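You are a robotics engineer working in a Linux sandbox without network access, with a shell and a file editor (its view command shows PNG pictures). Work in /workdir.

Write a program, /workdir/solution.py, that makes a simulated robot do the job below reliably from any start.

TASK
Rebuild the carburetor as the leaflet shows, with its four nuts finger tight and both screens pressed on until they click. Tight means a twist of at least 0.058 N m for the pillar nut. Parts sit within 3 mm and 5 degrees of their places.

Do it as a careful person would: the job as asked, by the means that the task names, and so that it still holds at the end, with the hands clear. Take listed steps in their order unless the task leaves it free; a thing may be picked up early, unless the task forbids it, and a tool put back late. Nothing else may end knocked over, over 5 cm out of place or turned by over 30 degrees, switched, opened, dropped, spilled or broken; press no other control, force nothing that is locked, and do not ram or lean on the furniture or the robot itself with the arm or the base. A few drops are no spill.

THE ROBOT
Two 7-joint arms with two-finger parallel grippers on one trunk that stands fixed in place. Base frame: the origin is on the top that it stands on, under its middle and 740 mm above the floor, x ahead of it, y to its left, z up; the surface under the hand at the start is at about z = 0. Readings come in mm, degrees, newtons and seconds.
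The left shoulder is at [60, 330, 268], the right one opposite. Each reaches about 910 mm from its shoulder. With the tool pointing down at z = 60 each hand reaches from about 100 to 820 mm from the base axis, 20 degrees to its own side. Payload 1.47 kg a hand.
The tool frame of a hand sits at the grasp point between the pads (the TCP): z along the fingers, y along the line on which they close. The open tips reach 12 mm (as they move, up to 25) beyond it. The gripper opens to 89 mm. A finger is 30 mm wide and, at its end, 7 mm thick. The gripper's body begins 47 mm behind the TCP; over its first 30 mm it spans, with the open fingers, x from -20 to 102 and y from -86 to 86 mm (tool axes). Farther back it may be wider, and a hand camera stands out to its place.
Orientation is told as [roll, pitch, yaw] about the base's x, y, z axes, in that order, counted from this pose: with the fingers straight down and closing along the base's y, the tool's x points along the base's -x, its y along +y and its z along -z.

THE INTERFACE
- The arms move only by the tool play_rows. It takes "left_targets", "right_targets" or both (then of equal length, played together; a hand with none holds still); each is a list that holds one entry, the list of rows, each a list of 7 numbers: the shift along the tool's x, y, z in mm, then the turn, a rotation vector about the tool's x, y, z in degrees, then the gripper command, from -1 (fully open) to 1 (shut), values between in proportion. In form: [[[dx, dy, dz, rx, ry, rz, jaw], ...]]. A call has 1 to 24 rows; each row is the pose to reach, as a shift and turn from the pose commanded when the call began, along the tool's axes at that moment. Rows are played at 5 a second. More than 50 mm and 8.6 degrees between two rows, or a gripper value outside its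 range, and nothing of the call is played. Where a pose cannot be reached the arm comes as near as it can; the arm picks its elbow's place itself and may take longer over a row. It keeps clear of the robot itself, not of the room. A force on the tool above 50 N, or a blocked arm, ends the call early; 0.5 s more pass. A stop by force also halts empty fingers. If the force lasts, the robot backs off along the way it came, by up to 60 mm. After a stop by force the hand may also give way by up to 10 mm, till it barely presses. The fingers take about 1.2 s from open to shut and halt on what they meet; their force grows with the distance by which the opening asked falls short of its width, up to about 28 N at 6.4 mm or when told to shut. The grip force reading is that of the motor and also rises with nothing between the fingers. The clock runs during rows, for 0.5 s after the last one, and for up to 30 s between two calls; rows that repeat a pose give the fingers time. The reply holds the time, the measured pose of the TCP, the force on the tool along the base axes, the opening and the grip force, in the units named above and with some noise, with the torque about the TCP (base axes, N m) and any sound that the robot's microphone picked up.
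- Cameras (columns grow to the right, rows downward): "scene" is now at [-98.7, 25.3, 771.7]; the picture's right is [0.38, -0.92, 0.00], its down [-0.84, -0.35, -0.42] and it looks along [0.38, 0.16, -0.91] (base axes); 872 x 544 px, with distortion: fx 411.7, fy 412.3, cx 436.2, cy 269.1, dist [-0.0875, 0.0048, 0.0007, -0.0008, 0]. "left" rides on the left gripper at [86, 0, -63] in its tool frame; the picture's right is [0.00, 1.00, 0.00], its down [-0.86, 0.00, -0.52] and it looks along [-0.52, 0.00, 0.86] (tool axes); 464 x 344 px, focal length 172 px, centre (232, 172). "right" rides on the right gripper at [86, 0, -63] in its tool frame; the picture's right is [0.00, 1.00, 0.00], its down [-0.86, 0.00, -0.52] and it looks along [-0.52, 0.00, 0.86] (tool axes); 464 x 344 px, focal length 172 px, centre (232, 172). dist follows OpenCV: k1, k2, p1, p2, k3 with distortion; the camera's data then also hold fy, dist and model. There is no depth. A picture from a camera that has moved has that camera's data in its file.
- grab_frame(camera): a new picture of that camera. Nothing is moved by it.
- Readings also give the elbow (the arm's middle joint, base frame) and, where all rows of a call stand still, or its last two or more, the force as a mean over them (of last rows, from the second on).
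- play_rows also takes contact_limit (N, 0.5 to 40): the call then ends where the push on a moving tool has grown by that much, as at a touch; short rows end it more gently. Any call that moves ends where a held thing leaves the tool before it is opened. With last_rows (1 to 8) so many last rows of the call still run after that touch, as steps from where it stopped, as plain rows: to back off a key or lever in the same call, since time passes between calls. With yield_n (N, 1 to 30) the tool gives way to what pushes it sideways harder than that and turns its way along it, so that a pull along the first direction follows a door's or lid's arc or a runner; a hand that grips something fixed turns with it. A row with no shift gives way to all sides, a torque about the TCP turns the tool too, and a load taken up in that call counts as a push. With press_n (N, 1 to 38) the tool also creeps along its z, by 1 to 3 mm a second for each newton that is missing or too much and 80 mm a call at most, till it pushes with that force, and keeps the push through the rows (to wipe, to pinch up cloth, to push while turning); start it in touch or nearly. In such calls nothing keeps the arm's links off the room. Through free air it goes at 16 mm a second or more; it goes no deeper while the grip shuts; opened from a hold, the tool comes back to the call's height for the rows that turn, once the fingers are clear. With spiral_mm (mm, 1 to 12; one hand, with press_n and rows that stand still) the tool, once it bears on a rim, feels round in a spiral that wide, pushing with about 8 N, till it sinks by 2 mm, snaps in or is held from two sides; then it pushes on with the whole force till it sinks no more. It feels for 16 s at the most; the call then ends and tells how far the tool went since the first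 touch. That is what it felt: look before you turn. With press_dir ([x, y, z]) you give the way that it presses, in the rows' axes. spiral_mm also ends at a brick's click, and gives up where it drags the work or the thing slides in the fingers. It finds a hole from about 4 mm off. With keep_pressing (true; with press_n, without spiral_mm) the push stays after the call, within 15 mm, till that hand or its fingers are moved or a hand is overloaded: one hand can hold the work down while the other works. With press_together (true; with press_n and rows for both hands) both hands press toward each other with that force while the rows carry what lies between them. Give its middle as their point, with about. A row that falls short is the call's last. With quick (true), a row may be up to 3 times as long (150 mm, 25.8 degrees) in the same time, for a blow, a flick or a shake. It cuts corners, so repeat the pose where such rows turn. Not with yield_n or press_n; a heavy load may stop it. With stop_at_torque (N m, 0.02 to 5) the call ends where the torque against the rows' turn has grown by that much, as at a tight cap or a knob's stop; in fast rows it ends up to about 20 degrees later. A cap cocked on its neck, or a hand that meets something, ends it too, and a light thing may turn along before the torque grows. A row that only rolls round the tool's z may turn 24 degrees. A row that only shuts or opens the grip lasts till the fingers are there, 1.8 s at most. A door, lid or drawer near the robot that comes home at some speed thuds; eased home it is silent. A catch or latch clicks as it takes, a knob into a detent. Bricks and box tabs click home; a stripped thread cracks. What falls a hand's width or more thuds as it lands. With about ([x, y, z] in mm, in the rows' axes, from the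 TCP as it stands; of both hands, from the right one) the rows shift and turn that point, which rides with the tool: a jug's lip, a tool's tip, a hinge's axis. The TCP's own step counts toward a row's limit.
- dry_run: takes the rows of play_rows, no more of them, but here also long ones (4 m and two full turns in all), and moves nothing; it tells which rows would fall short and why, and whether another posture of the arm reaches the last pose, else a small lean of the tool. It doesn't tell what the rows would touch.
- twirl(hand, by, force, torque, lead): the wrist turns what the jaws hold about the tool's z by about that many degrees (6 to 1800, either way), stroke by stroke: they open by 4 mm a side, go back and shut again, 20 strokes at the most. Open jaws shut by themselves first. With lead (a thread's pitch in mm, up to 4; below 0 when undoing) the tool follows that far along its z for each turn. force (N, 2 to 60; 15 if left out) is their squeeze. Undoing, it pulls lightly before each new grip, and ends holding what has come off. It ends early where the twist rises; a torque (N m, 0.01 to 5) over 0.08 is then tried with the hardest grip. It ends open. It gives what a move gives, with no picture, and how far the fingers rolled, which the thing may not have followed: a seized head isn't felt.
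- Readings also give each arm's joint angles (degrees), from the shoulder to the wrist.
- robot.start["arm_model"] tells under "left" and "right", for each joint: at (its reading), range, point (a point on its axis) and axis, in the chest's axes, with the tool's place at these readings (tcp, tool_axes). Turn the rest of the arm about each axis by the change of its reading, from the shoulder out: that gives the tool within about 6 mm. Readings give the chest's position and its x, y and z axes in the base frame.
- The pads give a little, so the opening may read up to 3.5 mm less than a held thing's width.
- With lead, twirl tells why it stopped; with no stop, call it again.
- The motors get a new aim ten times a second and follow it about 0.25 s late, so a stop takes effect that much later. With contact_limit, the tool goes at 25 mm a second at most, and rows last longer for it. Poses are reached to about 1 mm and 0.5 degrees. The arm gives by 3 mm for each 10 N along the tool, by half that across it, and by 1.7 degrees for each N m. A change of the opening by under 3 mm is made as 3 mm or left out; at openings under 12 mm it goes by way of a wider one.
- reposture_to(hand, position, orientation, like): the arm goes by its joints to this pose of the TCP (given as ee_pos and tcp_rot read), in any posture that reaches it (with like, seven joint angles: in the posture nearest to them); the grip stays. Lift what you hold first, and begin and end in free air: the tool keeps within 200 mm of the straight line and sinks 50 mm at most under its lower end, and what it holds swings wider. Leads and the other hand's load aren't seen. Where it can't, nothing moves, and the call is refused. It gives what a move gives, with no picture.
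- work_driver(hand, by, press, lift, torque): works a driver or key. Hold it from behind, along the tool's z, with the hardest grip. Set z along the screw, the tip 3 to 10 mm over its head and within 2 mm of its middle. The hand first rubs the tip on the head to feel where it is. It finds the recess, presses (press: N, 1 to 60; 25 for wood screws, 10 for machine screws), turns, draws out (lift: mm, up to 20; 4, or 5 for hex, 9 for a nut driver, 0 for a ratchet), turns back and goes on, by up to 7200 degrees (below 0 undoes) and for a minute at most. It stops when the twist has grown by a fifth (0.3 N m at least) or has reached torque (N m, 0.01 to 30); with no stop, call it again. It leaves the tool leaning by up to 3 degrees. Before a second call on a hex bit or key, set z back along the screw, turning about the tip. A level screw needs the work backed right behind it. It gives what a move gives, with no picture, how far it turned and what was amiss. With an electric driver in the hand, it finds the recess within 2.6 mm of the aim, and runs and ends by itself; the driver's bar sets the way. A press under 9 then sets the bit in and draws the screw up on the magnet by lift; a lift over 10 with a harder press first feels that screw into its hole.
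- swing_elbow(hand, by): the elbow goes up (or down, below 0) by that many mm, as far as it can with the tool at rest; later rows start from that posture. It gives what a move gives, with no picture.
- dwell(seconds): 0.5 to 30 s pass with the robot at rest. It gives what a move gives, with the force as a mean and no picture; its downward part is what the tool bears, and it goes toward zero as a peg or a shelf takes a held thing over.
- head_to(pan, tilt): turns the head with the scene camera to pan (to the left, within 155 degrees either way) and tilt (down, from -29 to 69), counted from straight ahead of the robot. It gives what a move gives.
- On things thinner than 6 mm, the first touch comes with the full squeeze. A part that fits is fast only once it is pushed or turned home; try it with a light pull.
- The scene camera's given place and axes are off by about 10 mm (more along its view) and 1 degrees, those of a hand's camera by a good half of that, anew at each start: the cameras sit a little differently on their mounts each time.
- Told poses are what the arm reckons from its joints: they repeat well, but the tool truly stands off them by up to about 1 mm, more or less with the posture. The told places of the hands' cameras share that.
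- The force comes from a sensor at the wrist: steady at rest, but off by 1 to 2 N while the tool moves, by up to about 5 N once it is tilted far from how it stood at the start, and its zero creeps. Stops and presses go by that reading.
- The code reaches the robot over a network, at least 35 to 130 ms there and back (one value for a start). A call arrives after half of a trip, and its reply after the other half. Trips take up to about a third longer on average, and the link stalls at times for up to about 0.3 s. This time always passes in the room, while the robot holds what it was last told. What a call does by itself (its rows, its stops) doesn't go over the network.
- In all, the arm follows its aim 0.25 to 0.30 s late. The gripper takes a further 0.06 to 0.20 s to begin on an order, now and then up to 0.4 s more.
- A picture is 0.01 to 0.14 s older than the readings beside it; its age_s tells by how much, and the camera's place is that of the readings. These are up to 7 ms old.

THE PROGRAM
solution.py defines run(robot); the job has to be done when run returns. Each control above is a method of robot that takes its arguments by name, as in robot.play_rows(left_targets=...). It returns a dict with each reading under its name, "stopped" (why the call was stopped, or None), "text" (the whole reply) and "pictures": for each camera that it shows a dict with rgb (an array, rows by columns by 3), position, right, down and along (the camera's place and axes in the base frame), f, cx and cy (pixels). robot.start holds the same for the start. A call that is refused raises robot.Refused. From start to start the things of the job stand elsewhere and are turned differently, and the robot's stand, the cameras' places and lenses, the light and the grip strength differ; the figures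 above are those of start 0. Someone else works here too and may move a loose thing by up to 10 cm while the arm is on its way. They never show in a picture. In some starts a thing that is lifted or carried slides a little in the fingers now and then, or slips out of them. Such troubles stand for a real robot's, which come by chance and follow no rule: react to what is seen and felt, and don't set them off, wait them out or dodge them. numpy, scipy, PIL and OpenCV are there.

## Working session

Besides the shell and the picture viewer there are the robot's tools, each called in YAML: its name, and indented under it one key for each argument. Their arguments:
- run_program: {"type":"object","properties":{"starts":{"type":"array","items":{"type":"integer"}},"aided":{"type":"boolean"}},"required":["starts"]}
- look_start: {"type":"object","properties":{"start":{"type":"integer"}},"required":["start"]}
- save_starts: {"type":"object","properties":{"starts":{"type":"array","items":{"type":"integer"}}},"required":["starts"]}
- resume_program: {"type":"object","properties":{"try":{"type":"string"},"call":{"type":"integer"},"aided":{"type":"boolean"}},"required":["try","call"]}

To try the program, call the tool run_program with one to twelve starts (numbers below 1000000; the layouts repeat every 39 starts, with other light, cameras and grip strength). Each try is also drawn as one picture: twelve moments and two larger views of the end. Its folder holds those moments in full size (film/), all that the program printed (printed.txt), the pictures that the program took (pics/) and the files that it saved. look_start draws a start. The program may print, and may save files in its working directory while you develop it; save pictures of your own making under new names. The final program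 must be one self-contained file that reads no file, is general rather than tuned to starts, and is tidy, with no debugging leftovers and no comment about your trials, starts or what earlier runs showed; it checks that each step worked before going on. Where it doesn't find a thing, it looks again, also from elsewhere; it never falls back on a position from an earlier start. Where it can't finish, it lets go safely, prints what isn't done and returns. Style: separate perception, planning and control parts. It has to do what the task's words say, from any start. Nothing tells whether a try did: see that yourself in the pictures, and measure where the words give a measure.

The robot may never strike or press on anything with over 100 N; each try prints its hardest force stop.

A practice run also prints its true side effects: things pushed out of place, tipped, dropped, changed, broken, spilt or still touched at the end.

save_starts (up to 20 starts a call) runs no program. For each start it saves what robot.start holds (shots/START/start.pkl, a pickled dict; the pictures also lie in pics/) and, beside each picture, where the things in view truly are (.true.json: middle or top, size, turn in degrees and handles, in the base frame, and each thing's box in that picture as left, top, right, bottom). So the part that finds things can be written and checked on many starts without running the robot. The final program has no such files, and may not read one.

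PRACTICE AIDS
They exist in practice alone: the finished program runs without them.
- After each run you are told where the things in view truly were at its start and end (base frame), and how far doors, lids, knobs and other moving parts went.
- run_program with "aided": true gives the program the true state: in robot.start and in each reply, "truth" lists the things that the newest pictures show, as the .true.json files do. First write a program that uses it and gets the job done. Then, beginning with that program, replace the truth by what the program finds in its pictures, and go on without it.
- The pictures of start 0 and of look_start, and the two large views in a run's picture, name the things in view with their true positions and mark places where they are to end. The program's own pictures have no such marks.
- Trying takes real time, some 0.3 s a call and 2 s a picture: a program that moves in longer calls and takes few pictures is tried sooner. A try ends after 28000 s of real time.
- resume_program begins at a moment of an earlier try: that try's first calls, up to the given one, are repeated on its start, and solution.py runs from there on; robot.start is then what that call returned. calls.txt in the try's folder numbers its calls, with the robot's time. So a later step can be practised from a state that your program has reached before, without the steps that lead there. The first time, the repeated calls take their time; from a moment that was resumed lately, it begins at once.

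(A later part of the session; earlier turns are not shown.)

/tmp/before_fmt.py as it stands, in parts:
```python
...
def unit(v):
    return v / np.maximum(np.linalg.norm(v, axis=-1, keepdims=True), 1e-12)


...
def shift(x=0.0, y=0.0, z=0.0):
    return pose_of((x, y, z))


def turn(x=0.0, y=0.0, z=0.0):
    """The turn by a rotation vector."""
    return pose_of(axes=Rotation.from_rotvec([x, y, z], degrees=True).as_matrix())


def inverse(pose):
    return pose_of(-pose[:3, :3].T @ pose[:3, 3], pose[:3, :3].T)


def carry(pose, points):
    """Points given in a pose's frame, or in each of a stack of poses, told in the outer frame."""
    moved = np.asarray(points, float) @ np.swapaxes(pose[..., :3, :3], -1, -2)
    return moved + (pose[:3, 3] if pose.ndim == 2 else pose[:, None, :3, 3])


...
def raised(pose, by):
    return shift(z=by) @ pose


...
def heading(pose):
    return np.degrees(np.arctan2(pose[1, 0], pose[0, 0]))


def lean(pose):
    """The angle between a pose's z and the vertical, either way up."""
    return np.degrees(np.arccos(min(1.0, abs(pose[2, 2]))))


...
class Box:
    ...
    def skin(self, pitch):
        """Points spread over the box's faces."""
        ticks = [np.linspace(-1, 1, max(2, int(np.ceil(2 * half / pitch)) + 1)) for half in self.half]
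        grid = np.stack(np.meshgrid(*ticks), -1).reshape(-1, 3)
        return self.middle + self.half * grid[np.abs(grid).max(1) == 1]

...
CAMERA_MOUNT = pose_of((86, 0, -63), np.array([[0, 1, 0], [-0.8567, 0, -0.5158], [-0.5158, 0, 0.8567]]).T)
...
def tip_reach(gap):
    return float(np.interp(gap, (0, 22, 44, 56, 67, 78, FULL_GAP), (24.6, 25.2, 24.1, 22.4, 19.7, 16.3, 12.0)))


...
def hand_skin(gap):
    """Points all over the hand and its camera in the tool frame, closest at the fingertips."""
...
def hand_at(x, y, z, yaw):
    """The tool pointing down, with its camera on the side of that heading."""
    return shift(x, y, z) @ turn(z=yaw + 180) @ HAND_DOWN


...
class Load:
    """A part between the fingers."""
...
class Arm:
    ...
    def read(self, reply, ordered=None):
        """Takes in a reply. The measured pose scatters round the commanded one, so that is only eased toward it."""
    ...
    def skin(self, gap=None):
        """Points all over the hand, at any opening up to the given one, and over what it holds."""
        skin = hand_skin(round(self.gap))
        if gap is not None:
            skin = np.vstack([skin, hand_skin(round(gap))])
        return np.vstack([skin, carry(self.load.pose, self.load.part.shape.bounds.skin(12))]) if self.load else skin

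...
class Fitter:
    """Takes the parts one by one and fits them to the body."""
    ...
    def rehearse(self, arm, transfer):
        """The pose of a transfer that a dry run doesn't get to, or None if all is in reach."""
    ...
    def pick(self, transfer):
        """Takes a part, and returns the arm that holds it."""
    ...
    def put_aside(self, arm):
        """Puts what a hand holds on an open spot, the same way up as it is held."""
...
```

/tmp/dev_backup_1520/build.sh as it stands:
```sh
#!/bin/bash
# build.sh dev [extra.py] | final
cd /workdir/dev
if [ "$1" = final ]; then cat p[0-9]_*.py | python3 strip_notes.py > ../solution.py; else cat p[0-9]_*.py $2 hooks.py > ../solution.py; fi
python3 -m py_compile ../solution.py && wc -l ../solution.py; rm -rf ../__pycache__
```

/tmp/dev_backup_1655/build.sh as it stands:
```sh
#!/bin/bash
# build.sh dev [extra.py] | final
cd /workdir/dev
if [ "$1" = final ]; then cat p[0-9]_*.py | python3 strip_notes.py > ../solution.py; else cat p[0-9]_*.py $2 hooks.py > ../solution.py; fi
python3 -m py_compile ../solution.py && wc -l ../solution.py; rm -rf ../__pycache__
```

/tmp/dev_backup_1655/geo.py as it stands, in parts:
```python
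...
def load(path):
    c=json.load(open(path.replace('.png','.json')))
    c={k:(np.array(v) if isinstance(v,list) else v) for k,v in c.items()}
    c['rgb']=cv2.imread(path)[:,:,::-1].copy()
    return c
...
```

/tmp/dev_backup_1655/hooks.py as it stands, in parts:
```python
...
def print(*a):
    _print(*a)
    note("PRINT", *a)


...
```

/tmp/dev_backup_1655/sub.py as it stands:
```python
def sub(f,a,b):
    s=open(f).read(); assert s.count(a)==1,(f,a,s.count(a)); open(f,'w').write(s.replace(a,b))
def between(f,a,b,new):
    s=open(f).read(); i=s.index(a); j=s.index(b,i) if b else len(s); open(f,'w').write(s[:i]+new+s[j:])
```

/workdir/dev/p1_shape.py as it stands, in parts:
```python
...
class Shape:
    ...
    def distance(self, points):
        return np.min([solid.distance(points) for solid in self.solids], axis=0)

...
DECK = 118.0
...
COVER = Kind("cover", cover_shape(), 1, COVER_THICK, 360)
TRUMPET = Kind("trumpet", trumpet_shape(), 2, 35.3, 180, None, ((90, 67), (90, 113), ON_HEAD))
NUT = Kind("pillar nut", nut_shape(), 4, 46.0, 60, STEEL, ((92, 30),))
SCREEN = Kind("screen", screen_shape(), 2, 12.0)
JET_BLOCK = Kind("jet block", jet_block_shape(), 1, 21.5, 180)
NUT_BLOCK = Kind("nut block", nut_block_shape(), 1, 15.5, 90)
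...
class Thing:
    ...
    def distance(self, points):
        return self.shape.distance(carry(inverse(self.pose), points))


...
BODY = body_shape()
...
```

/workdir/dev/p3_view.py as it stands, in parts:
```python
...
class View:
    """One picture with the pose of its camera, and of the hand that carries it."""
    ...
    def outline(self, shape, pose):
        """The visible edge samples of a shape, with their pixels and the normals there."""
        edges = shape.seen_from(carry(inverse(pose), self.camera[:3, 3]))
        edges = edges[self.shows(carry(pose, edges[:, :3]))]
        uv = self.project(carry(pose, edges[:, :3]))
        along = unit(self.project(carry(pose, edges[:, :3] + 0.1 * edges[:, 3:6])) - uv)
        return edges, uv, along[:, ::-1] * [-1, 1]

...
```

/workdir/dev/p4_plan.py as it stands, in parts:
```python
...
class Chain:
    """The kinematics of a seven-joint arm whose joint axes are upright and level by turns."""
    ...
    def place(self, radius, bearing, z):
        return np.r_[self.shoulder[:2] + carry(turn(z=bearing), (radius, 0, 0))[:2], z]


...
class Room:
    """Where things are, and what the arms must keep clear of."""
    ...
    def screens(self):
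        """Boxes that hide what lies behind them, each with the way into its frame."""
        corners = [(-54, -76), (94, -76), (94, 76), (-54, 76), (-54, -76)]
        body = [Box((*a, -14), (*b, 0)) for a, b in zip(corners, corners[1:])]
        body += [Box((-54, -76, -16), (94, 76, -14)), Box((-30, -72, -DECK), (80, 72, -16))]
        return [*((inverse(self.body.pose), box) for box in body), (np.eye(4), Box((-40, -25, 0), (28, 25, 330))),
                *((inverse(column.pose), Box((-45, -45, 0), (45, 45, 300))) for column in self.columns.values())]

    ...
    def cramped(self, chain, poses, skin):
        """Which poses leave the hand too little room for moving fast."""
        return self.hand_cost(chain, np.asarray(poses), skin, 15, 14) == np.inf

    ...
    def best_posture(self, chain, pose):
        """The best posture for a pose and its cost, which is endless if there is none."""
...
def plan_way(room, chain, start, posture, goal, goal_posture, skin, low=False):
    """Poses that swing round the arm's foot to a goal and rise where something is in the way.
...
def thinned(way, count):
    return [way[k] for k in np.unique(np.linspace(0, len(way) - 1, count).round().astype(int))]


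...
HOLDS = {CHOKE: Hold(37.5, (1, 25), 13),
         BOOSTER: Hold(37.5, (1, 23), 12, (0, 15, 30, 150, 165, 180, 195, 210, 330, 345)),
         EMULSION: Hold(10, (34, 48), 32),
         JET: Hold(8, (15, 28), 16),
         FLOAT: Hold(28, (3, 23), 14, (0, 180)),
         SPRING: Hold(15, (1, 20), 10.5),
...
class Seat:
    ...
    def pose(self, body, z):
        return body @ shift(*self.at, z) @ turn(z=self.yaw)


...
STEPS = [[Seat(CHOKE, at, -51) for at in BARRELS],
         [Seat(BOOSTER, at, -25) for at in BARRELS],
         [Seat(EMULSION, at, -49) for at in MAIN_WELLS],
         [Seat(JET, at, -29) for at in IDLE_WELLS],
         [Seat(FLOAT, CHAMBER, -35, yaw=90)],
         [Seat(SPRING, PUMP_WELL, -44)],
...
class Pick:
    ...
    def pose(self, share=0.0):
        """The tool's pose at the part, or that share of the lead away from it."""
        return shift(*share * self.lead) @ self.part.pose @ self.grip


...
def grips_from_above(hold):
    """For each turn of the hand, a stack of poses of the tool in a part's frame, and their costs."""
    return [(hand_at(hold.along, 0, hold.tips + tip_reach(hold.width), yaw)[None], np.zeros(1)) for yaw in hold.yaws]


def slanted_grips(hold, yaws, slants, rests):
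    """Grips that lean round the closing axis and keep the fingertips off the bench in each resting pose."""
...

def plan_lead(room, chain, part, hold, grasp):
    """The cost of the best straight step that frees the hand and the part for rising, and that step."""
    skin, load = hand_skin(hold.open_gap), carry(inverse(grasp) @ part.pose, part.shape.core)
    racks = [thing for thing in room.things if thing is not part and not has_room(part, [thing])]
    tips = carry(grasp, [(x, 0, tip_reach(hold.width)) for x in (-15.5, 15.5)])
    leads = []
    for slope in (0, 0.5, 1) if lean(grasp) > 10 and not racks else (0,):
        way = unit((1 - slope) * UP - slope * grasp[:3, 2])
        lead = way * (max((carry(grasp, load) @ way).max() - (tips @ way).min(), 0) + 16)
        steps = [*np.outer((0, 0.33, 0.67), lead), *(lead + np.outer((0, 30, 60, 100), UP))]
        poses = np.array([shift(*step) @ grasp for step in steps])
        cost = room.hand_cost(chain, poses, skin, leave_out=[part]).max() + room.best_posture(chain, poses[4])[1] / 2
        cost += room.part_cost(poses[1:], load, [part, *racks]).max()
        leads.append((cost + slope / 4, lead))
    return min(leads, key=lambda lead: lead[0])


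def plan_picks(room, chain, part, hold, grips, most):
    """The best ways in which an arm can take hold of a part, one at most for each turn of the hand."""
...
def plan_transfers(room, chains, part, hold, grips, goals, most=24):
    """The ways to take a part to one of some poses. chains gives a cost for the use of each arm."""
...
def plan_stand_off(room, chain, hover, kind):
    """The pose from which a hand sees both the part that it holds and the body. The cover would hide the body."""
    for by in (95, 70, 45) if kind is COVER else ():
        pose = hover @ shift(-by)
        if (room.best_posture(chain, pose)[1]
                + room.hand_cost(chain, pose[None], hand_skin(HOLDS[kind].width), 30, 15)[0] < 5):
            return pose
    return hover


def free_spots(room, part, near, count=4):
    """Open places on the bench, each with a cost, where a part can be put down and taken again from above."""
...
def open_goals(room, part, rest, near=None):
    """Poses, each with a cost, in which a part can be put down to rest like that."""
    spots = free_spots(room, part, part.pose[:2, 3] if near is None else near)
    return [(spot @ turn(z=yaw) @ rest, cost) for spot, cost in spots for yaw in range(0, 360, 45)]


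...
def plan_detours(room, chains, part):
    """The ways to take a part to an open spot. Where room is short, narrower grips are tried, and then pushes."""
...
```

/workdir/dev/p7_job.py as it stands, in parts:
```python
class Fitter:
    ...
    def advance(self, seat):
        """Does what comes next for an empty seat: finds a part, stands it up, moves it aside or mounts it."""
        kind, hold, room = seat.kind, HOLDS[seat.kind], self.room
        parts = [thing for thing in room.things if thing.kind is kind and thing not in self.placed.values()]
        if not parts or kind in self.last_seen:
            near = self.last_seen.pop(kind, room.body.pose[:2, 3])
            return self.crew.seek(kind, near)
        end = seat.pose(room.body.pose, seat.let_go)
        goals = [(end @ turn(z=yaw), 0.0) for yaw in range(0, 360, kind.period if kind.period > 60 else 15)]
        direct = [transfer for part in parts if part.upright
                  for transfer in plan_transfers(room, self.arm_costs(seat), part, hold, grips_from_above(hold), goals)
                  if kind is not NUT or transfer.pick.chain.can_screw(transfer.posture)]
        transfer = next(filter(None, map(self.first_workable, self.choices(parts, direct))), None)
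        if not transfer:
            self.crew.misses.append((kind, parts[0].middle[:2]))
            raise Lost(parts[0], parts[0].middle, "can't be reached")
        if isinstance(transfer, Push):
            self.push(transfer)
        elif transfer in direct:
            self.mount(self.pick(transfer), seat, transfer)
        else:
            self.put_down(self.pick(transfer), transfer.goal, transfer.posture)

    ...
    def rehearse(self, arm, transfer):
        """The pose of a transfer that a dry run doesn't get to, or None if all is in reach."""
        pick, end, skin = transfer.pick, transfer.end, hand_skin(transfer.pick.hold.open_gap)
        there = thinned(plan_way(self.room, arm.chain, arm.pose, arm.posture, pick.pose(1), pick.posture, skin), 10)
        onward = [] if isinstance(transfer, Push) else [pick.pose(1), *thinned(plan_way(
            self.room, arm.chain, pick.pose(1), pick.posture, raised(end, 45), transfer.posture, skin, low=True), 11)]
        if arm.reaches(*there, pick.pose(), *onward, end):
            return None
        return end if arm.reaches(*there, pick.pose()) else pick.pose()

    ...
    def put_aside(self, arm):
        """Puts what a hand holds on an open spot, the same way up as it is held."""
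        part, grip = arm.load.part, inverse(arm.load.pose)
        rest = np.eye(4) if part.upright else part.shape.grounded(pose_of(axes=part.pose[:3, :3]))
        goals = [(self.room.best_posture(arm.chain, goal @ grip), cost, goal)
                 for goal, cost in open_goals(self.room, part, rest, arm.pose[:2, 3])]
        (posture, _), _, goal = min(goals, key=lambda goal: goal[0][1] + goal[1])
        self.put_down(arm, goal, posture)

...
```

View /workdir/runs/041_start29/film.png

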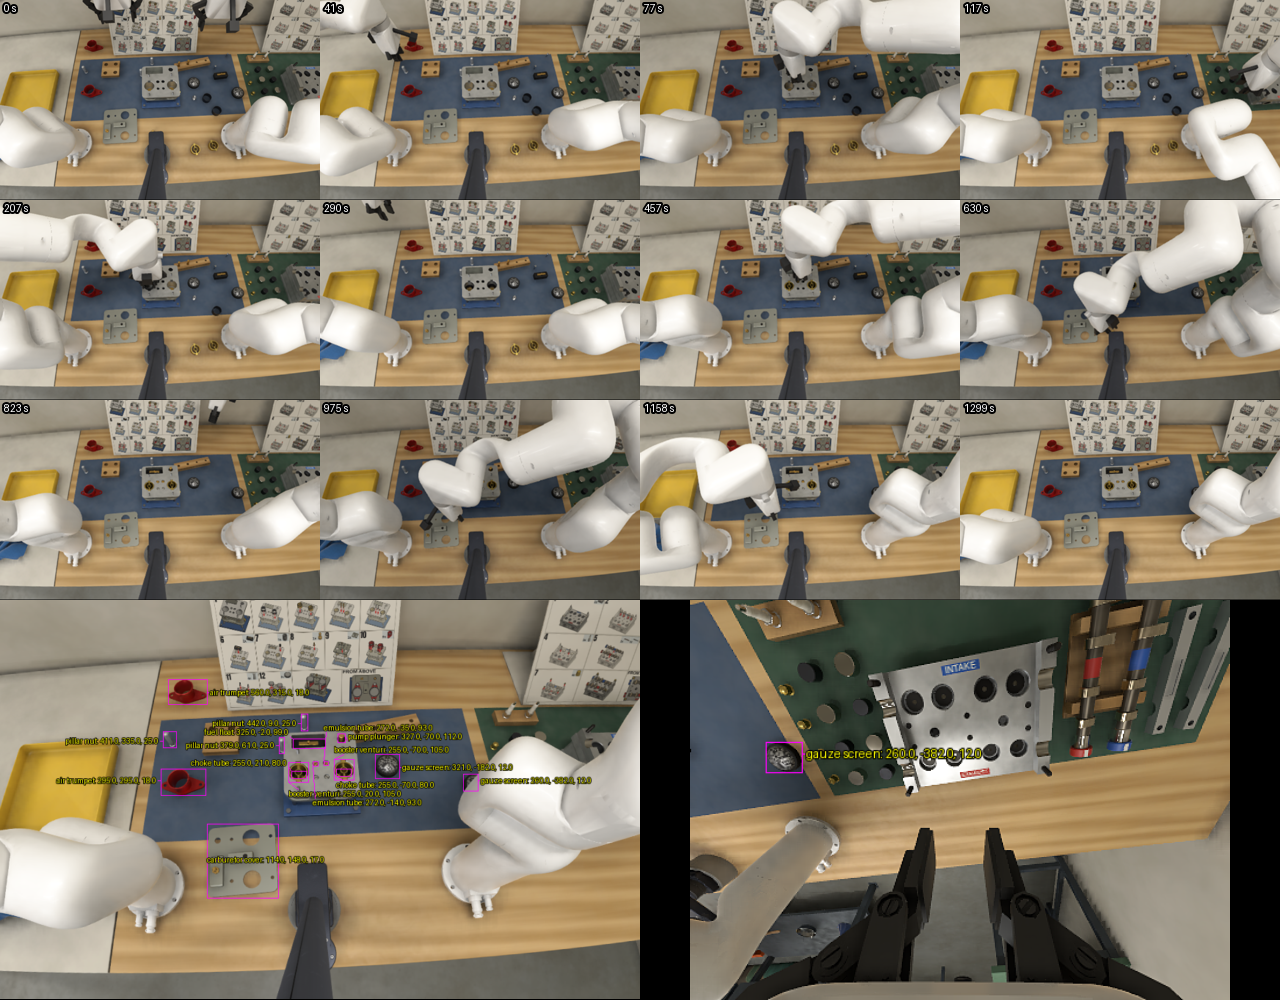

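View /workdir/runs/041_start32/film.png

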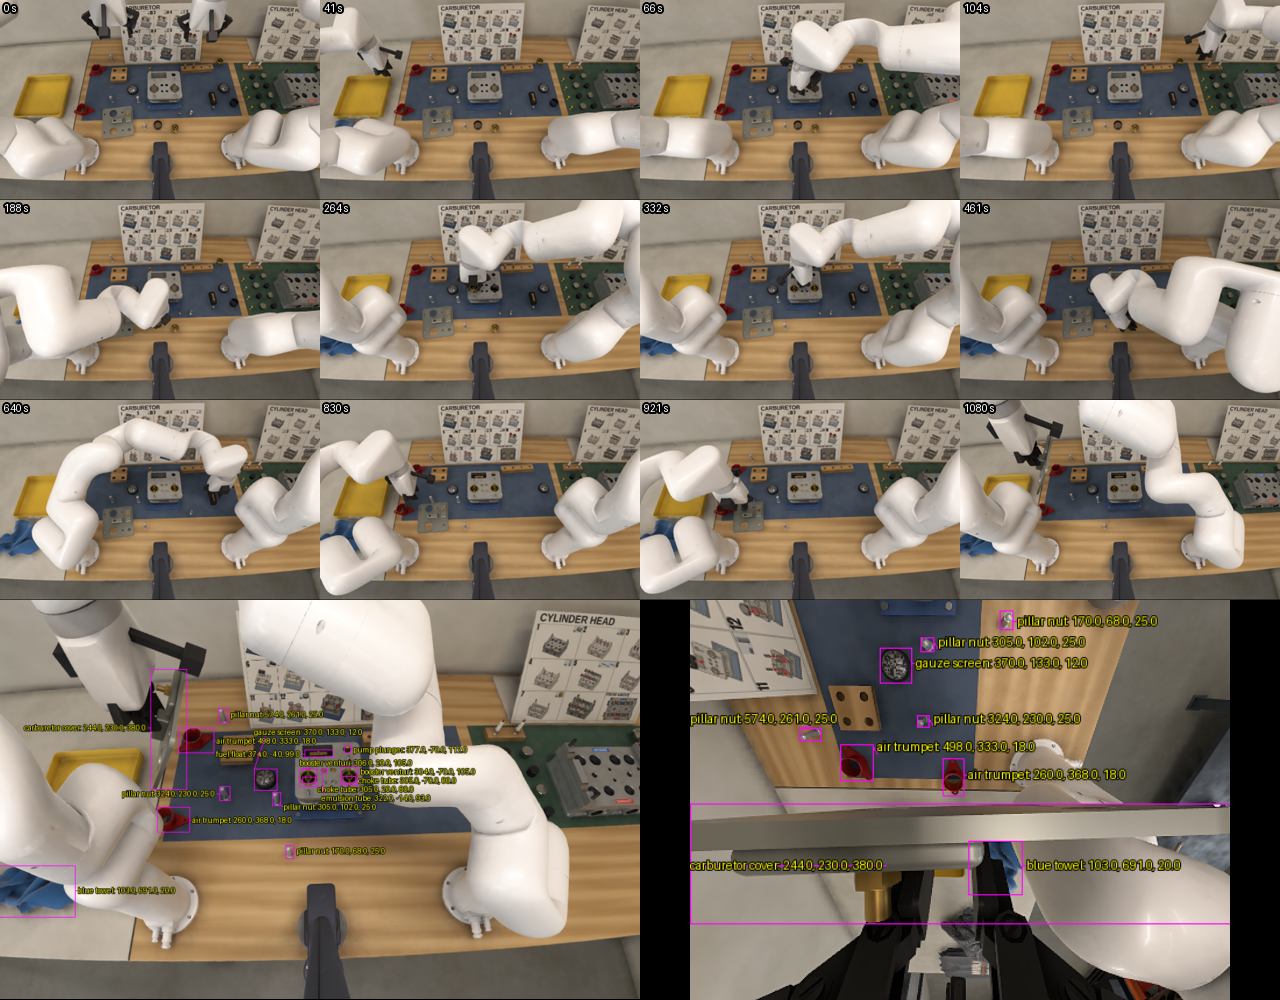

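```bash
cd /workdir/dev; cat > /tmp/c.py <<'E'
exec(open('evrec.py').read())
import time
S=pickle.load(open('/workdir/shots/0/start.pkl','rb'))
chains=[Chain(S['arm_model'][s],np.array(S['chest position'],float)) for s in ('left','right')]
def T(kind,x,y,yaw):
    mid=kind.shape.bounds.middle
    return Thing(kind.shape,shift(x,y)@turn(z=yaw)@shift(-mid[0],-mid[1]),kind)
def scene(n):
    if n==29:
        room=Room(chains,shift(255,-25,DECK))
        room.things=[T(COVER,131,152,91),T(TRUMPET,295,295,0),T(TRUMPET,560,315,0),T(NUT,442,9,0),T(NUT,379,61,0),T(NUT,411,335,0),T(SCREEN,321,-182,0),T(SCREEN,260,-382,0),T(NUT_BLOCK,415,210,0),T(JET_BLOCK,425,-185,10)]
    else:
        room=Room(chains,shift(305,-25,DECK))
        room.things=[T(COVER,199,196,-84),T(TRUMPET,260,368,-86),T(TRUMPET,498,333,-62),T(NUT,574,261,0),T(NUT,310,231,0),T(NUT,170,68,0),T(NUT,305,102,0),T(SCREEN,370,133,0),T(SCREEN,400,-300,0),T(NUT_BLOCK,465,210,0),T(JET_BLOCK,490,-210,3)]
    return room
E
cat > /tmp/a.py <<'E'
exec(open('/tmp/c.py').read())
print(COVER.shape.radius,COVER.shape.bounds.middle,COVER.shape.bounds.half)
for n in (29,32):
    room=scene(n); part=room.things[0]; hold=HOLDS[COVER]
    print(n,'spots',[(s[:2,3],round(c,1)) for s,c in free_spots(room,part,part.pose[:2,3])])
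    end=STEPS[7][0].pose(room.body.pose,0); costs={c:0 for c in chains}
    def show(name,ts):
        print(' ',name,len(ts),[(chains.index(t.pick.chain),round(t.cost,1),round(t.pick.cost,1),round(lean(t.pick.pose())),round(heading(t.pick.pose()))) for t in sorted(ts,key=lambda t:t.cost)[:6]])
    show('direct',plan_transfers(room,costs,part,hold,grips_from_above(hold),[(end,0)]))
    g=slanted_grips(hold,hold.yaws,np.arange(-42,43,7),[np.eye(4)])
    show('slanted',plan_transfers(room,costs,part,hold,g,[(end,0)]))
    for c in chains: print('  picks',[(round(p.cost,1),round(lean(p.pose())),round(heading(p.pose()))) for p in plan_picks(room,c,part,hold,g,8)])
    show('detours',plan_detours(room,costs,part))
E
timeout 100 python3 - < /tmp/a.py; grep -n "^COVER\b" -B1 -A10 p1_shape.py | cut -c1-170
```

```text
92.5 [20.   0.  16.5] [72.  74.  16.5]
29 spots []
  direct 0 []
  slanted 21 [(0, np.float64(2.2), np.float64(0.9), 21, -89), (0, np.float64(2.4), np.float64(1.0), 14, -89), (0, np.float64(2.6), np.float64(1.8), 42, -89), (0, np.float64(2.6), np.float64(1.1), 28, -89), (0, np.float64(2.7), np.float64(1.4), 35, -89), (1, np.float64(2.9), np.float64(1.4), 28, -89)]
  picks [(np.float64(0.9), 21, -89), (np.float64(1.0), 14, -89), (np.float64(1.1), 28, -89), (np.float64(1.4), 35, -89), (np.float64(1.9), 14, 91), (np.float64(2.0), 21, 91), (np.float64(1.8), 42, -89), (np.float64(2.7), 28, 91)]
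  picks [(np.float64(2.9), 28, 91), (np.float64(1.4), 28, -89), (np.float64(1.9), 21, -89), (np.float64(1.7), 35, 91), (np.float64(2.6), 14, -89), (np.float64(1.9), 42, 91), (np.float64(2.6), 35, -89), (np.float64(4.4), 7, -89)]
  detours 41 [(1, np.float64(3.6), np.float64(0.3), 7, -160), (1, np.float64(3.6), np.float64(0.3), 7, 20), (1, np.float64(3.7), np.float64(0.1), 7, -170), (1, np.float64(3.7), np.float64(0.1), 7, 10), (1, np.float64(4.5), np.float64(0.3), 0, -170), (1, np.float64(4.5), np.float64(0.1), 7, 180)]
32 spots []
  direct 0 []
  slanted 21 [(0, np.float64(2.8), np.float64(0.9), 21, -84), (1, np.float64(2.9), np.float64(0.9), 21, -84), (0, np.float64(3.0), np.float64(2.5), 42, -84), (1, np.float64(3.0), np.float64(0.8), 14, -84), (0, np.float64(3.2), np.float64(1.2), 14, -84), (0, np.float64(3.2), np.float64(1.1), 28, -84)]
  picks [(np.float64(0.9), 21, -84), (np.float64(1.1), 28, -84), (np.float64(1.2), 14, -84), (np.float64(1.4), 21, 96), (np.float64(1.5), 14, 96), (np.float64(1.5), 35, -84), (np.float64(1.8), 28, 96), (np.float64(2.5), 35, 96)]
  picks [(np.float64(0.8), 14, -84), (np.float64(0.9), 21, -84), (np.float64(1.3), 28, -84), (np.float64(1.8), 28, 96), (np.float64(3.4), 7, -84), (np.float64(2.6), 35, 96), (np.float64(2.5), 35, -84), (np.float64(3.6), 42, 96)]
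  detours 31 [(1, np.float64(1.4), np.float64(1.1), 7, 50), (1, np.float64(1.5), np.float64(0.6), 0, 50), (0, np.float64(2.3), np.float64(0.8), 7, 50), (1, np.float64(2.9), np.float64(1.3), 7, 50), (1, np.float64(3.1), np.float64(1.4), 0, 40), (1, np.float64(3.2), np.float64(2.4), 7, 40)]
253-PLUNGER = Kind("pump plunger", plunger_shape(), 1, 35.3, 0, BRASS, ((96, 0),))
254:COVER = Kind("cover", cover_shape(), 1, COVER_THICK, 360)
255-TRUMPET = Kind("trumpet", trumpet_shape(), 2, 35.3, 180, None, ((90, 67), (90, 113), ON_HEAD))
256-NUT = Kind("pillar nut", nut_shape(), 4, 46.0, 60, STEEL, ((92, 30),))
257-SCREEN = Kind("screen", screen_shape(), 2, 12.0)
258-JET_BLOCK = Kind("jet block", jet_block_shape(), 1, 21.5, 180)
259-NUT_BLOCK = Kind("nut block", nut_block_shape(), 1, 15.5, 90)
260-LARGE_KINDS = [COVER, JET_BLOCK, NUT_BLOCK, TRUMPET, SCREEN, FLOAT, BOOSTER, CHOKE]
261-SMALL_KINDS = [NUT, EMULSION, SPRING, PLUNGER, JET]
262-PARTS = [kind for kind in LARGE_KINDS + SMALL_KINDS if kind not in (JET_BLOCK, NUT_BLOCK)]
263-
264-
```

```bash
cd /workdir; python3 - <<'E'
import glob,cv2,numpy as np,json
fs=sorted(glob.glob('runs/041_start32/pics/*.png'))
sel=fs[-12:]
ims=[]
for f in sel:
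    im=cv2.resize(cv2.imread(f),(400,297)); j=json.load(open(f[:-3]+'json'))
    cv2.putText(im,f.split('/')[-1]+' '+str(np.round(j.get('position',[0]))),(2,14),0,.45,(0,255,255)); ims.append(im)
cv2.imwrite('/tmp/m.png',np.vstack([np.hstack(ims[i:i+4]) for i in range(0,12,4)]))
E
awk '{print $1,$2,$4}' runs/041_start32/calls.txt | tail -42 | tr '\n' ';'
```

```text
554 975.0 play_rows;555 976.9 play_rows;556 981.0 play_rows;557 984.6 play_rows;558 988.9 play_rows;559 989.0 grab_frame;560 992.9 play_rows;561 996.7 play_rows;562 996.9 grab_frame;563 998.5 play_rows;564 998.7 grab_frame;565 1003.9 play_rows;566 1007.8 play_rows;567 1007.9 grab_frame;568 1009.6 play_rows;569 1009.7 grab_frame;570 1014.8 play_rows;571 1016.6 dry_run;572 1016.7 dry_run;573 1028.7 play_rows;574 1029.2 dry_run;575 1029.3 dry_run;576 1030.4 play_rows;577 1033.3 reposture_to;578 1033.7 dry_run;579 1033.9 dry_run;580 1034.9 play_rows;581 1036.6 dry_run;582 1036.8 dry_run;583 1038.5 dry_run;584 1043.7 play_rows;585 1047.9 play_rows;586 1062.4 play_rows;587 1062.5 grab_frame;588 1064.0 play_rows;589 1066.2 play_rows;590 1067.7 play_rows;591 1069.3 play_rows;592 1074.2 play_rows;593 1077.8 play_rows;594 1078.8 play_rows;595 1079.9 play_rows;
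```

View /tmp/m.png

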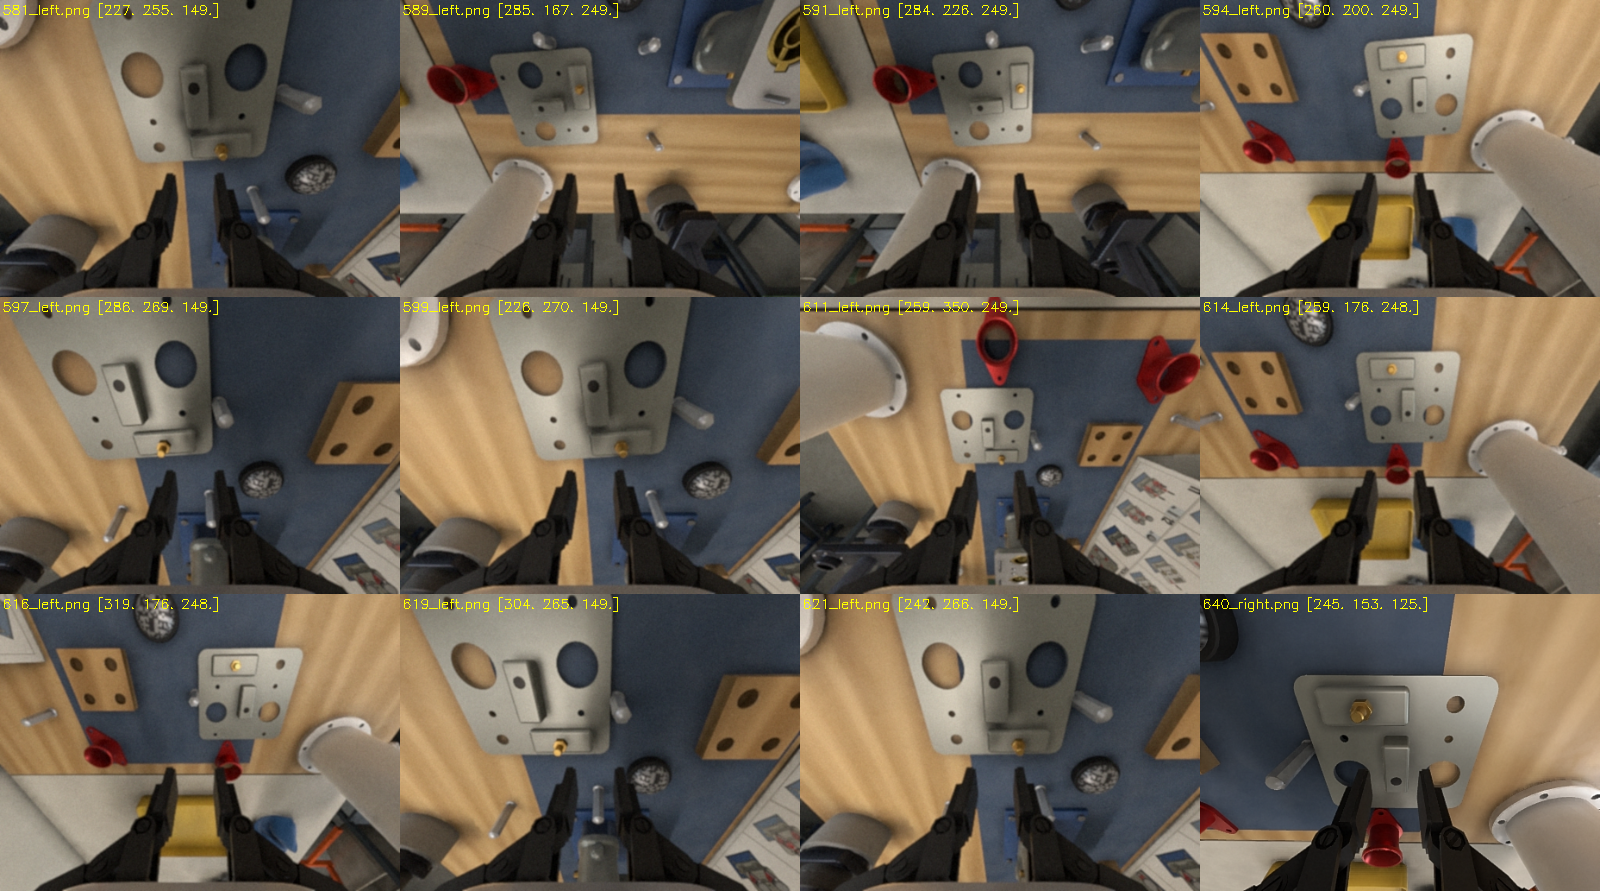

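```bash
cd /workdir/dev; rm -rf /tmp/dev_041; cp -r /workdir/dev /tmp/dev_041; cat > /tmp/a.py <<'E'
exec(open('sub.py').read())
sub('p4_plan.py','''def plan_lead(room, chain''','''def mounting_grips(kind):
    """The grips in which a part can be fitted. The cover is too big to be set down on its way, so its grips may lean."""
    hold, slants = HOLDS[kind], np.outer((1, -1), (7, 14, 21, 28)).ravel() if kind is COVER else ()
    leaning = slanted_grips(hold, hold.yaws, slants, [np.eye(4)])
    return grips_from_above(hold) + [(poses, costs + 1) for poses, costs in leaning]


def plan_lead(room, chain''')
sub('p4_plan.py','''        pose = hover @ shift(-by)
''','''        pose = shift(*-by * unit(hover[:3, 0] * [1, 1, 0])) @ hover
''')
sub('p7_job.py','part, hold, grips_from_above(hold), goals)\n                  if kind is not NUT','part, hold, mounting_grips(kind), goals)\n                  if kind is not NUT')
sub('p7_job.py','''        """Puts what a hand holds on an open spot, the same way up as it is held."""''','''        """Puts what a hand holds on an open spot, the same way up as it is held, or else back where it came from."""''')
sub('p7_job.py','for goal, cost in open_goals(self.room, part, rest, arm.pose[:2, 3])]','for goal, cost in open_goals(self.room, part, rest, arm.pose[:2, 3]) or [(part.pose, 0.0)]]')
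sub('p7_job.py','''        onward = [] if isinstance(transfer, Push) else [pick.pose(1), *thinned(plan_way(
            self.room, arm.chain, pick.pose(1), pick.posture, raised(end, 45), transfer.posture, skin, low=True), 11)]''','''        laden = np.vstack([skin, carry(inverse(pick.grip), pick.part.shape.bounds.skin(12))])
        onward = [] if isinstance(transfer, Push) else [pick.pose(1), *thinned(plan_way(
            self.room, arm.chain, pick.pose(1), pick.posture, raised(end, 45), transfer.posture, laden, low=True), 11)]''')
E
python3 - < /tmp/a.py; cat > /tmp/a.py <<'E'
exec(open('/tmp/c.py').read())
for n,at in ((29,None),(32,None),(32,(235,235,-89)),(29,(114,148,93))):
    room=scene(n); hold=HOLDS[COVER]
    if at: room.things[0]=T(COVER,*at)
    part=room.things[0]; seat=STEPS[7][0]
    end=seat.pose(room.body.pose,0); costs={c:0 for c in chains}
    ts=sorted(plan_transfers(room,costs,part,hold,mounting_grips(COVER),[(end,0)]),key=lambda t:t.cost)
    room.things.remove(part)
    print(n,at,len(ts))
    for t in ts[:5]:
        p=t.pick; laden=np.vstack([hand_skin(22),carry(inverse(p.grip),part.shape.bounds.skin(12))])
        hov=seat.pose(room.body.pose,seat.hover)@p.grip; so=plan_stand_off(room,p.chain,hov,COVER)
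        way=np.array(plan_way(room,p.chain,p.pose(1),p.posture,so,t.posture,laden,low=True))
        tip=carry(p.grip,(0,0,tip_reach(22)))
        cam=View(S['pictures']['left'],so@CAMERA_MOUNT,so,22); cam.screens.append((inverse(so@inverse(p.grip)),part.shape.bounds))
        print('  arm',chains.index(p.chain),'cost',round(t.cost,1),round(p.cost,1),'lean',round(lean(p.pose())),'camz',round(p.grip[2,0],2),'hd',round(heading(p.pose())),'tip',tip.round(),'lead',p.lead.round(),'off',(so[:3,3]-hov[:3,3]).round(),'zmax',way[:,2,3].max().round(),'cramped',room.cramped(p.chain,way,laden).sum(),'body edges',len(cam.outline(BODY,room.body.pose)[0]),'self gap',part.distance(carry(p.pose(),hand_skin(35))).min().round(1))
E
timeout 100 python3 - < /tmp/a.py; sed -n '/^def cover_shape/,/^def /p' p1_shape.py | cut -c1-150
```

```text
29 None 13
  arm 0 cost 3.2 1.9 lean 21 camz -0.36 hd -89 tip [24. -0. 14.] lead [ 0.  0. 28.] off [95. -0.  0.] zmax 186.0 cramped 0 body edges 50 self gap 2.6
  arm 0 cost 3.4 2.0 lean 14 camz -0.24 hd -89 tip [21.  0. 12.] lead [ 0.  0. 28.] off [95. -0.  0.] zmax 184.0 cramped 0 body edges 74 self gap 2.4
  arm 0 cost 3.6 2.1 lean 28 camz -0.47 hd -89 tip [26. -0. 15.] lead [ 0.  0. 28.] off [95. -0.  0.] zmax 185.0 cramped 0 body edges 50 self gap 1.9
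  arm 1 cost 3.9 2.4 lean 28 camz -0.47 hd -89 tip [26. -0. 15.] lead [ 0.  0. 28.] off [95. -0.  0.] zmax 185.0 cramped 0 body edges 50 self gap 1.9
  arm 1 cost 4.0 2.9 lean 21 camz -0.36 hd -89 tip [24. -0. 14.] lead [ 0.  0. 28.] off [95. -0.  0.] zmax 186.0 cramped 0 body edges 50 self gap 2.6
32 None 13
  arm 0 cost 3.8 1.9 lean 21 camz -0.36 hd -84 tip [18.  0. 14.] lead [ 0.  0. 28.] off [-95.   0.   0.] zmax 186.0 cramped 0 body edges 146 self gap 2.6
  arm 1 cost 3.9 1.9 lean 21 camz -0.36 hd -84 tip [18.  0. 14.] lead [ 0.  0. 28.] off [-95.   0.   0.] zmax 186.0 cramped 0 body edges 146 self gap 2.6
  arm 1 cost 4.0 1.8 lean 14 camz -0.24 hd -84 tip [21.  0. 12.] lead [ 0.  0. 28.] off [-95.   0.   0.] zmax 184.0 cramped 0 body edges 140 self gap 2.4
  arm 0 cost 4.2 2.2 lean 14 camz -0.24 hd -84 tip [21.  0. 12.] lead [ 0.  0. 28.] off [-95.   0.   0.] zmax 184.0 cramped 0 body edges 140 self gap 2.4
  arm 0 cost 4.2 2.1 lean 28 camz -0.47 hd -84 tip [16.  0. 15.] lead [ 0.  0. 28.] off [-95.   0.   0.] zmax 185.0 cramped 0 body edges 130 self gap 1.9
32 (235, 235, -89) 16
  arm 0 cost 4.2 2.3 lean 21 camz -0.36 hd -89 tip [18.  0. 14.] lead [ 0.  0. 28.] off [-95.   0.   0.] zmax 186.0 cramped 0 body edges 146 self gap 2.6
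  arm 1 cost 4.3 2.3 lean 21 camz -0.36 hd -89 tip [18.  0. 14.] lead [ 0.  0. 28.] off [-95.   0.   0.] zmax 186.0 cramped 0 body edges 146 self gap 2.6
  arm 1 cost 4.3 2.3 lean 21 camz 0.36 hd 91 tip [18.  0. 14.] lead [ 0.  0. 28.] off [95. -0.  0.] zmax 186.0 cramped 0 body edges 164 self gap 2.6
  arm 0 cost 4.6 2.4 lean 28 camz -0.47 hd -89 tip [16.  0. 15.] lead [ 0.  0. 28.] off [-95.   0.   0.] zmax 185.0 cramped 0 body edges 130 self gap 1.9
  arm 1 cost 4.7 2.5 lean 28 camz -0.47 hd -89 tip [16.  0. 15.] lead [ 0.  0. 28.] off [-95.   0.   0.] zmax 185.0 cramped 0 body edges 130 self gap 1.9
29 (114, 148, 93) 13
  arm 0 cost 3.4 2.1 lean 21 camz -0.36 hd -87 tip [24. -0. 14.] lead [ 0.  0. 28.] off [95. -0.  0.] zmax 186.0 cramped 1 body edges 50 self gap 2.6
  arm 0 cost 3.5 2.0 lean 14 camz -0.24 hd -87 tip [21.  0. 12.] lead [ 0.  0. 28.] off [95. -0.  0.] zmax 184.0 cramped 1 body edges 74 self gap 2.4
  arm 0 cost 4.1 2.6 lean 28 camz -0.47 hd -87 tip [26. -0. 15.] lead [ 0.  0. 28.] off [95. -0.  0.] zmax 185.0 cramped 1 body edges 50 self gap 1.9
  arm 1 cost 4.2 3.0 lean 21 camz -0.36 hd -87 tip [24. -0. 14.] lead [ 0.  0. 28.] off [95. -0.  0.] zmax 186.0 cramped 0 body edges 50 self gap 2.6
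  arm 1 cost 4.3 2.8 lean 28 camz -0.47 hd -87 tip [26. -0. 15.] lead [ 0.  0. 28.] off [95. -0.  0.] zmax 185.0 cramped 0 body edges 50 self gap 1.9
def cover_shape():
    t = COVER_THICK
    edges = [frame(-52, 92, -74, 74, t, 13, pitch=6), ring(6.5, t, PUMP_WELL, DARK_INSIDE),
             ring(4.9, 24, (10, 0), DARK_INSIDE)]
    edges += [ring(18.2, t, at) for at in BARRELS] + [ring(3.5, t, at, DARK_INSIDE) for at in STUDS]
    return Shape([Box((-52, -74, 0), (92, 74, t)), Box((-6, -11, 0), (46, 11, 24)),
                  Box((56, -10, 0), (84, 56, 14)), Drum(7, 0, 33, at=CHAMBER)], edges)


def trumpet_shape():
```

```bash
cd /workdir/dev; cat > /tmp/a.py <<'E'
exec(open('/tmp/c.py').read())
L={28:(255,275,231,482,-175),30:(305,25,320,217,-84),31:(305,225,191,447,96),33:(305,225,327,414,-87),34:(255,475,156,659,-165),35:(255,-25,266,147,-173),36:(305,225,279,431,3),37:(255,275,95,493,-176),38:(305,125,241,304,86),
0:(255,75,267,281,10),1:(255,25,276,220,-92),2:(305,25,225,194,-164),5:(305,75,288,257,-88),7:(255,-25,195,164,53),10:(305,25,317,228,-88),11:(305,425,179,648,-81),12:(305,225,268,425,-1),13:(305,25,325,226,81),16:(305,325,210,520,132),18:(305,325,167,514,-50),22:(305,25,327,223,-91)}
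for n,(bx,by,x,y,yaw) in L.items():
    room=Room(chains,shift(bx,by,DECK)); part=T(COVER,x,y,yaw+90); room.things=[part]; seat=STEPS[7][0]
    ts=sorted(plan_transfers(room,{c:0 for c in chains},part,HOLDS[COVER],mounting_grips(COVER),[(seat.pose(room.body.pose,0),0)]),key=lambda t:t.cost)
    st=[t for t in ts if lean(t.pick.pose())<1]
    print(n,'best',(chains.index(ts[0].pick.chain),round(float(ts[0].cost),1),round(lean(ts[0].pick.pose()))) if ts else None,'straight',(chains.index(st[0].pick.chain),round(float(st[0].cost),1)) if st else None,'spots',len(free_spots(room,part,part.pose[:2,3])))
print([len(mounting_grips(k))-len(grips_from_above(HOLDS[k])) for k in HOLDS])
# rehearse and put_aside with stand-ins for the robot
class A:
    def __init__(s,c): s.chain=c; s.pose=hand_at(*c.place(440,0,320),0); s.posture=room.best_posture(c,s.pose)[0]
    def reaches(s,*p): print('  dry run of',len(p),'rows, top',max(q[2,3] for q in p).round()); return True
room=scene(32); part=room.things[0]; seat=STEPS[7][0]
f=Fitter.__new__(Fitter); f.room=room
for kind,part,seat in ((COVER,room.things[0],STEPS[7][0]),(NUT,room.things[3],STEPS[9][0]),(SCREEN,room.things[7],STEPS[10][0])):
    t=min(plan_transfers(room,{c:0 for c in chains},part,HOLDS[kind],mounting_grips(kind),[(seat.pose(room.body.pose,seat.let_go),0)]),key=lambda t:t.cost)
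    a=A(t.pick.chain); print(kind.name,f.rehearse(a,t))
    a.load=Load(part,inverse(t.pick.grip),22); f.put_down=lambda arm,goal,posture: print('  put down at',goal[:3,3].round(),posture is not None); f.put_aside(a)
E
timeout 200 python3 - < /tmp/a.py
```

```text
28 best (0, 4.1, 7) straight (0, 4.2) spots 4
30 best (1, 1.4, 0) straight (1, 1.4) spots 3
31 best (0, 4.8, 21) straight None spots 4
33 best (0, 1.5, 0) straight (0, 1.5) spots 4
34 best (0, 1.8, 0) straight (0, 1.8) spots 4
35 best (1, 1.7, 0) straight (1, 1.7) spots 3
36 best (0, 2.7, 0) straight (0, 2.7) spots 4
37 best (0, 10.8, 14) straight None spots 4
38 best (0, 3.4, 21) straight None spots 4
0 best (0, 3.2, 21) straight (1, 4.5) spots 3
1 best (1, 1.4, 0) straight (1, 1.4) spots 3
2 best (1, 3.0, 21) straight (0, 8.2) spots 3
5 best (1, 1.4, 0) straight (1, 1.4) spots 4
7 best (1, 3.0, 7) straight (1, 3.9) spots 3
10 best (1, 1.4, 0) straight (1, 1.4) spots 3
11 best (0, 1.5, 0) straight (0, 1.5) spots 4
12 best (0, 3.2, 7) straight (0, 3.8) spots 4
13 best (0, 1.9, 0) straight (0, 1.9) spots 3
16 best (0, 3.6, 0) straight (0, 3.6) spots 4
18 best (0, 3.2, 7) straight (0, 5.5) spots 4
22 best (1, 1.4, 0) straight (1, 1.4) spots 3
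[0, 0, 0, 0, 0, 0, 0, 16, 0, 0, 0]
  dry run of 24 rows, top 320.0
cover None
  put down at [197. 216.   0.] True
Traceback (most recent call last):
  File "<stdin>", line 17, in <module>
ValueError: min() iterable argument is empty
```

```bash
cd /workdir/dev; sed -i 's/\[(poses, costs + 1) for poses, costs in leaning\]/[(poses, costs + 1.5) for poses, costs in leaning]/' p4_plan.py; cat > /tmp/a.py <<'E'
exec(open('/tmp/c.py').read())
class A:
    def __init__(s,c): s.chain=c; s.pose=hand_at(*c.place(440,0,320),0); s.posture=room.best_posture(c,s.pose)[0]
    def reaches(s,*p): print('  dry run of',len(p),'rows, top',max(q[2,3] for q in p[11:]).round()); return True
room=scene(32)
f=Fitter.__new__(Fitter); f.room=room
for kind,part,seat in ((COVER,room.things[0],STEPS[7][0]),(NUT,room.things[4],STEPS[9][0]),(SCREEN,room.things[7],STEPS[10][0])):
    goals=[(seat.pose(room.body.pose,seat.let_go)@turn(z=y),0) for y in range(0,360,kind.period if kind.period>60 else 15)]
    t=min(plan_transfers(room,{c:0 for c in chains},part,HOLDS[kind],mounting_grips(kind),goals),key=lambda t:t.cost)
    a=A(t.pick.chain); print(kind.name,t.cost,f.rehearse(a,t))
    a.load=Load(part,inverse(t.pick.grip),22); f.put_down=lambda arm,goal,posture: print('  put down at',goal[:3,3].round(),posture is not None); f.put_aside(a)
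E
timeout 100 python3 - < /tmp/a.py; ./build.sh final; python3 /tmp/u.py; diff ../runs/041_start29/solution.py ../solution.py; grep -n "min(\|max(" ../solution.py | grep "key=" | grep -v default | cut -c1-150
```

```text
  dry run of 24 rows, top 201.0
cover 4.284114623033052 None
  put down at [197. 216.   0.] True
  dry run of 24 rows, top 239.0
pillar nut 0.0005328374608097876 None
  put down at [ 445. -360.    0.] True
  dry run of 22 rows, top 224.0
screen 0.014312147974875903 None
  put down at [395. 340.   0.] True
2505 ../solution.py
unused ['_']
find_leaflet {'total'}
undefined set()
long lines []
1578a1579,1585
> def mounting_grips(kind):
>     """The grips in which a part can be fitted. The cover is too big to be set down on its way, so its grips may lean."""
>     hold, slants = HOLDS[kind], np.outer((1, -1), (7, 14, 21, 28)).ravel() if kind is COVER else ()
>     leaning = slanted_grips(hold, hold.yaws, slants, [np.eye(4)])
>     return grips_from_above(hold) + [(poses, costs + 1.5) for poses, costs in leaning]
> 
> 
1642c1649
<         pose = hover @ shift(-by)
---
>         pose = shift(*-by * unit(hover[:3, 0] * [1, 1, 0])) @ hover
2178c2185
<                   for transfer in plan_transfers(room, self.arm_costs(seat), part, hold, grips_from_above(hold), goals)
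---
>                   for transfer in plan_transfers(room, self.arm_costs(seat), part, hold, mounting_grips(kind), goals)
2236a2244
>         laden = np.vstack([skin, carry(inverse(pick.grip), pick.part.shape.bounds.skin(12))])
2238c2246
<             self.room, arm.chain, pick.pose(1), pick.posture, raised(end, 45), transfer.posture, skin, low=True), 11)]
---
>             self.room, arm.chain, pick.pose(1), pick.posture, raised(end, 45), transfer.posture, laden, low=True), 11)]
2289c2297
<         """Puts what a hand holds on an open spot, the same way up as it is held."""
---
>         """Puts what a hand holds on an open spot, the same way up as it is held, or else back where it came from."""
2293c2301
<                  for goal, cost in open_goals(self.room, part, rest, arm.pose[:2, 3])]
---
>                  for goal, cost in open_goals(self.room, part, rest, arm.pose[:2, 3]) or [(part.pose, 0.0)]]
214:        return max(2.2 * self.bounds.half[:, None] * pose[:3, :3].T * [1, 1, 0], key=np.linalg.norm)
707:        found.append(refine([view], BODY, max(starts, key=lambda start: start[1])[0], (4, 4, 8, 1, 1, 2), (4, 3, 2)))
964:    return Thing(part.shape, max(poses, key=lambda pose: support(views, part.shape, pose)[0]), part.kind)
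1328:        best = min(best, (cost, way), key=lambda pair: pair[0])
1600:    return min(leads, key=lambda lead: lead[0])
1989:        pose, score = max(spots, key=lambda spot: spot[1])
2302:        (posture, _), _, goal = min(goals, key=lambda goal: goal[0][1] + goal[1])
2423:        _, arm, pose, posture = min(options, key=lambda option: option[0])
```

```bash
cd /workdir/dev; sed -i 's/The cover is too big to be set down on its way, so its grips may lean\./There may be no room to take the cover anew, so its grips may lean./' p4_plan.py; ./build.sh final; python3 /tmp/u.py | tail -2; cp ../solution.py /tmp/solution_042.py
```

```text
2505 ../solution.py
undefined set()
long lines []
```

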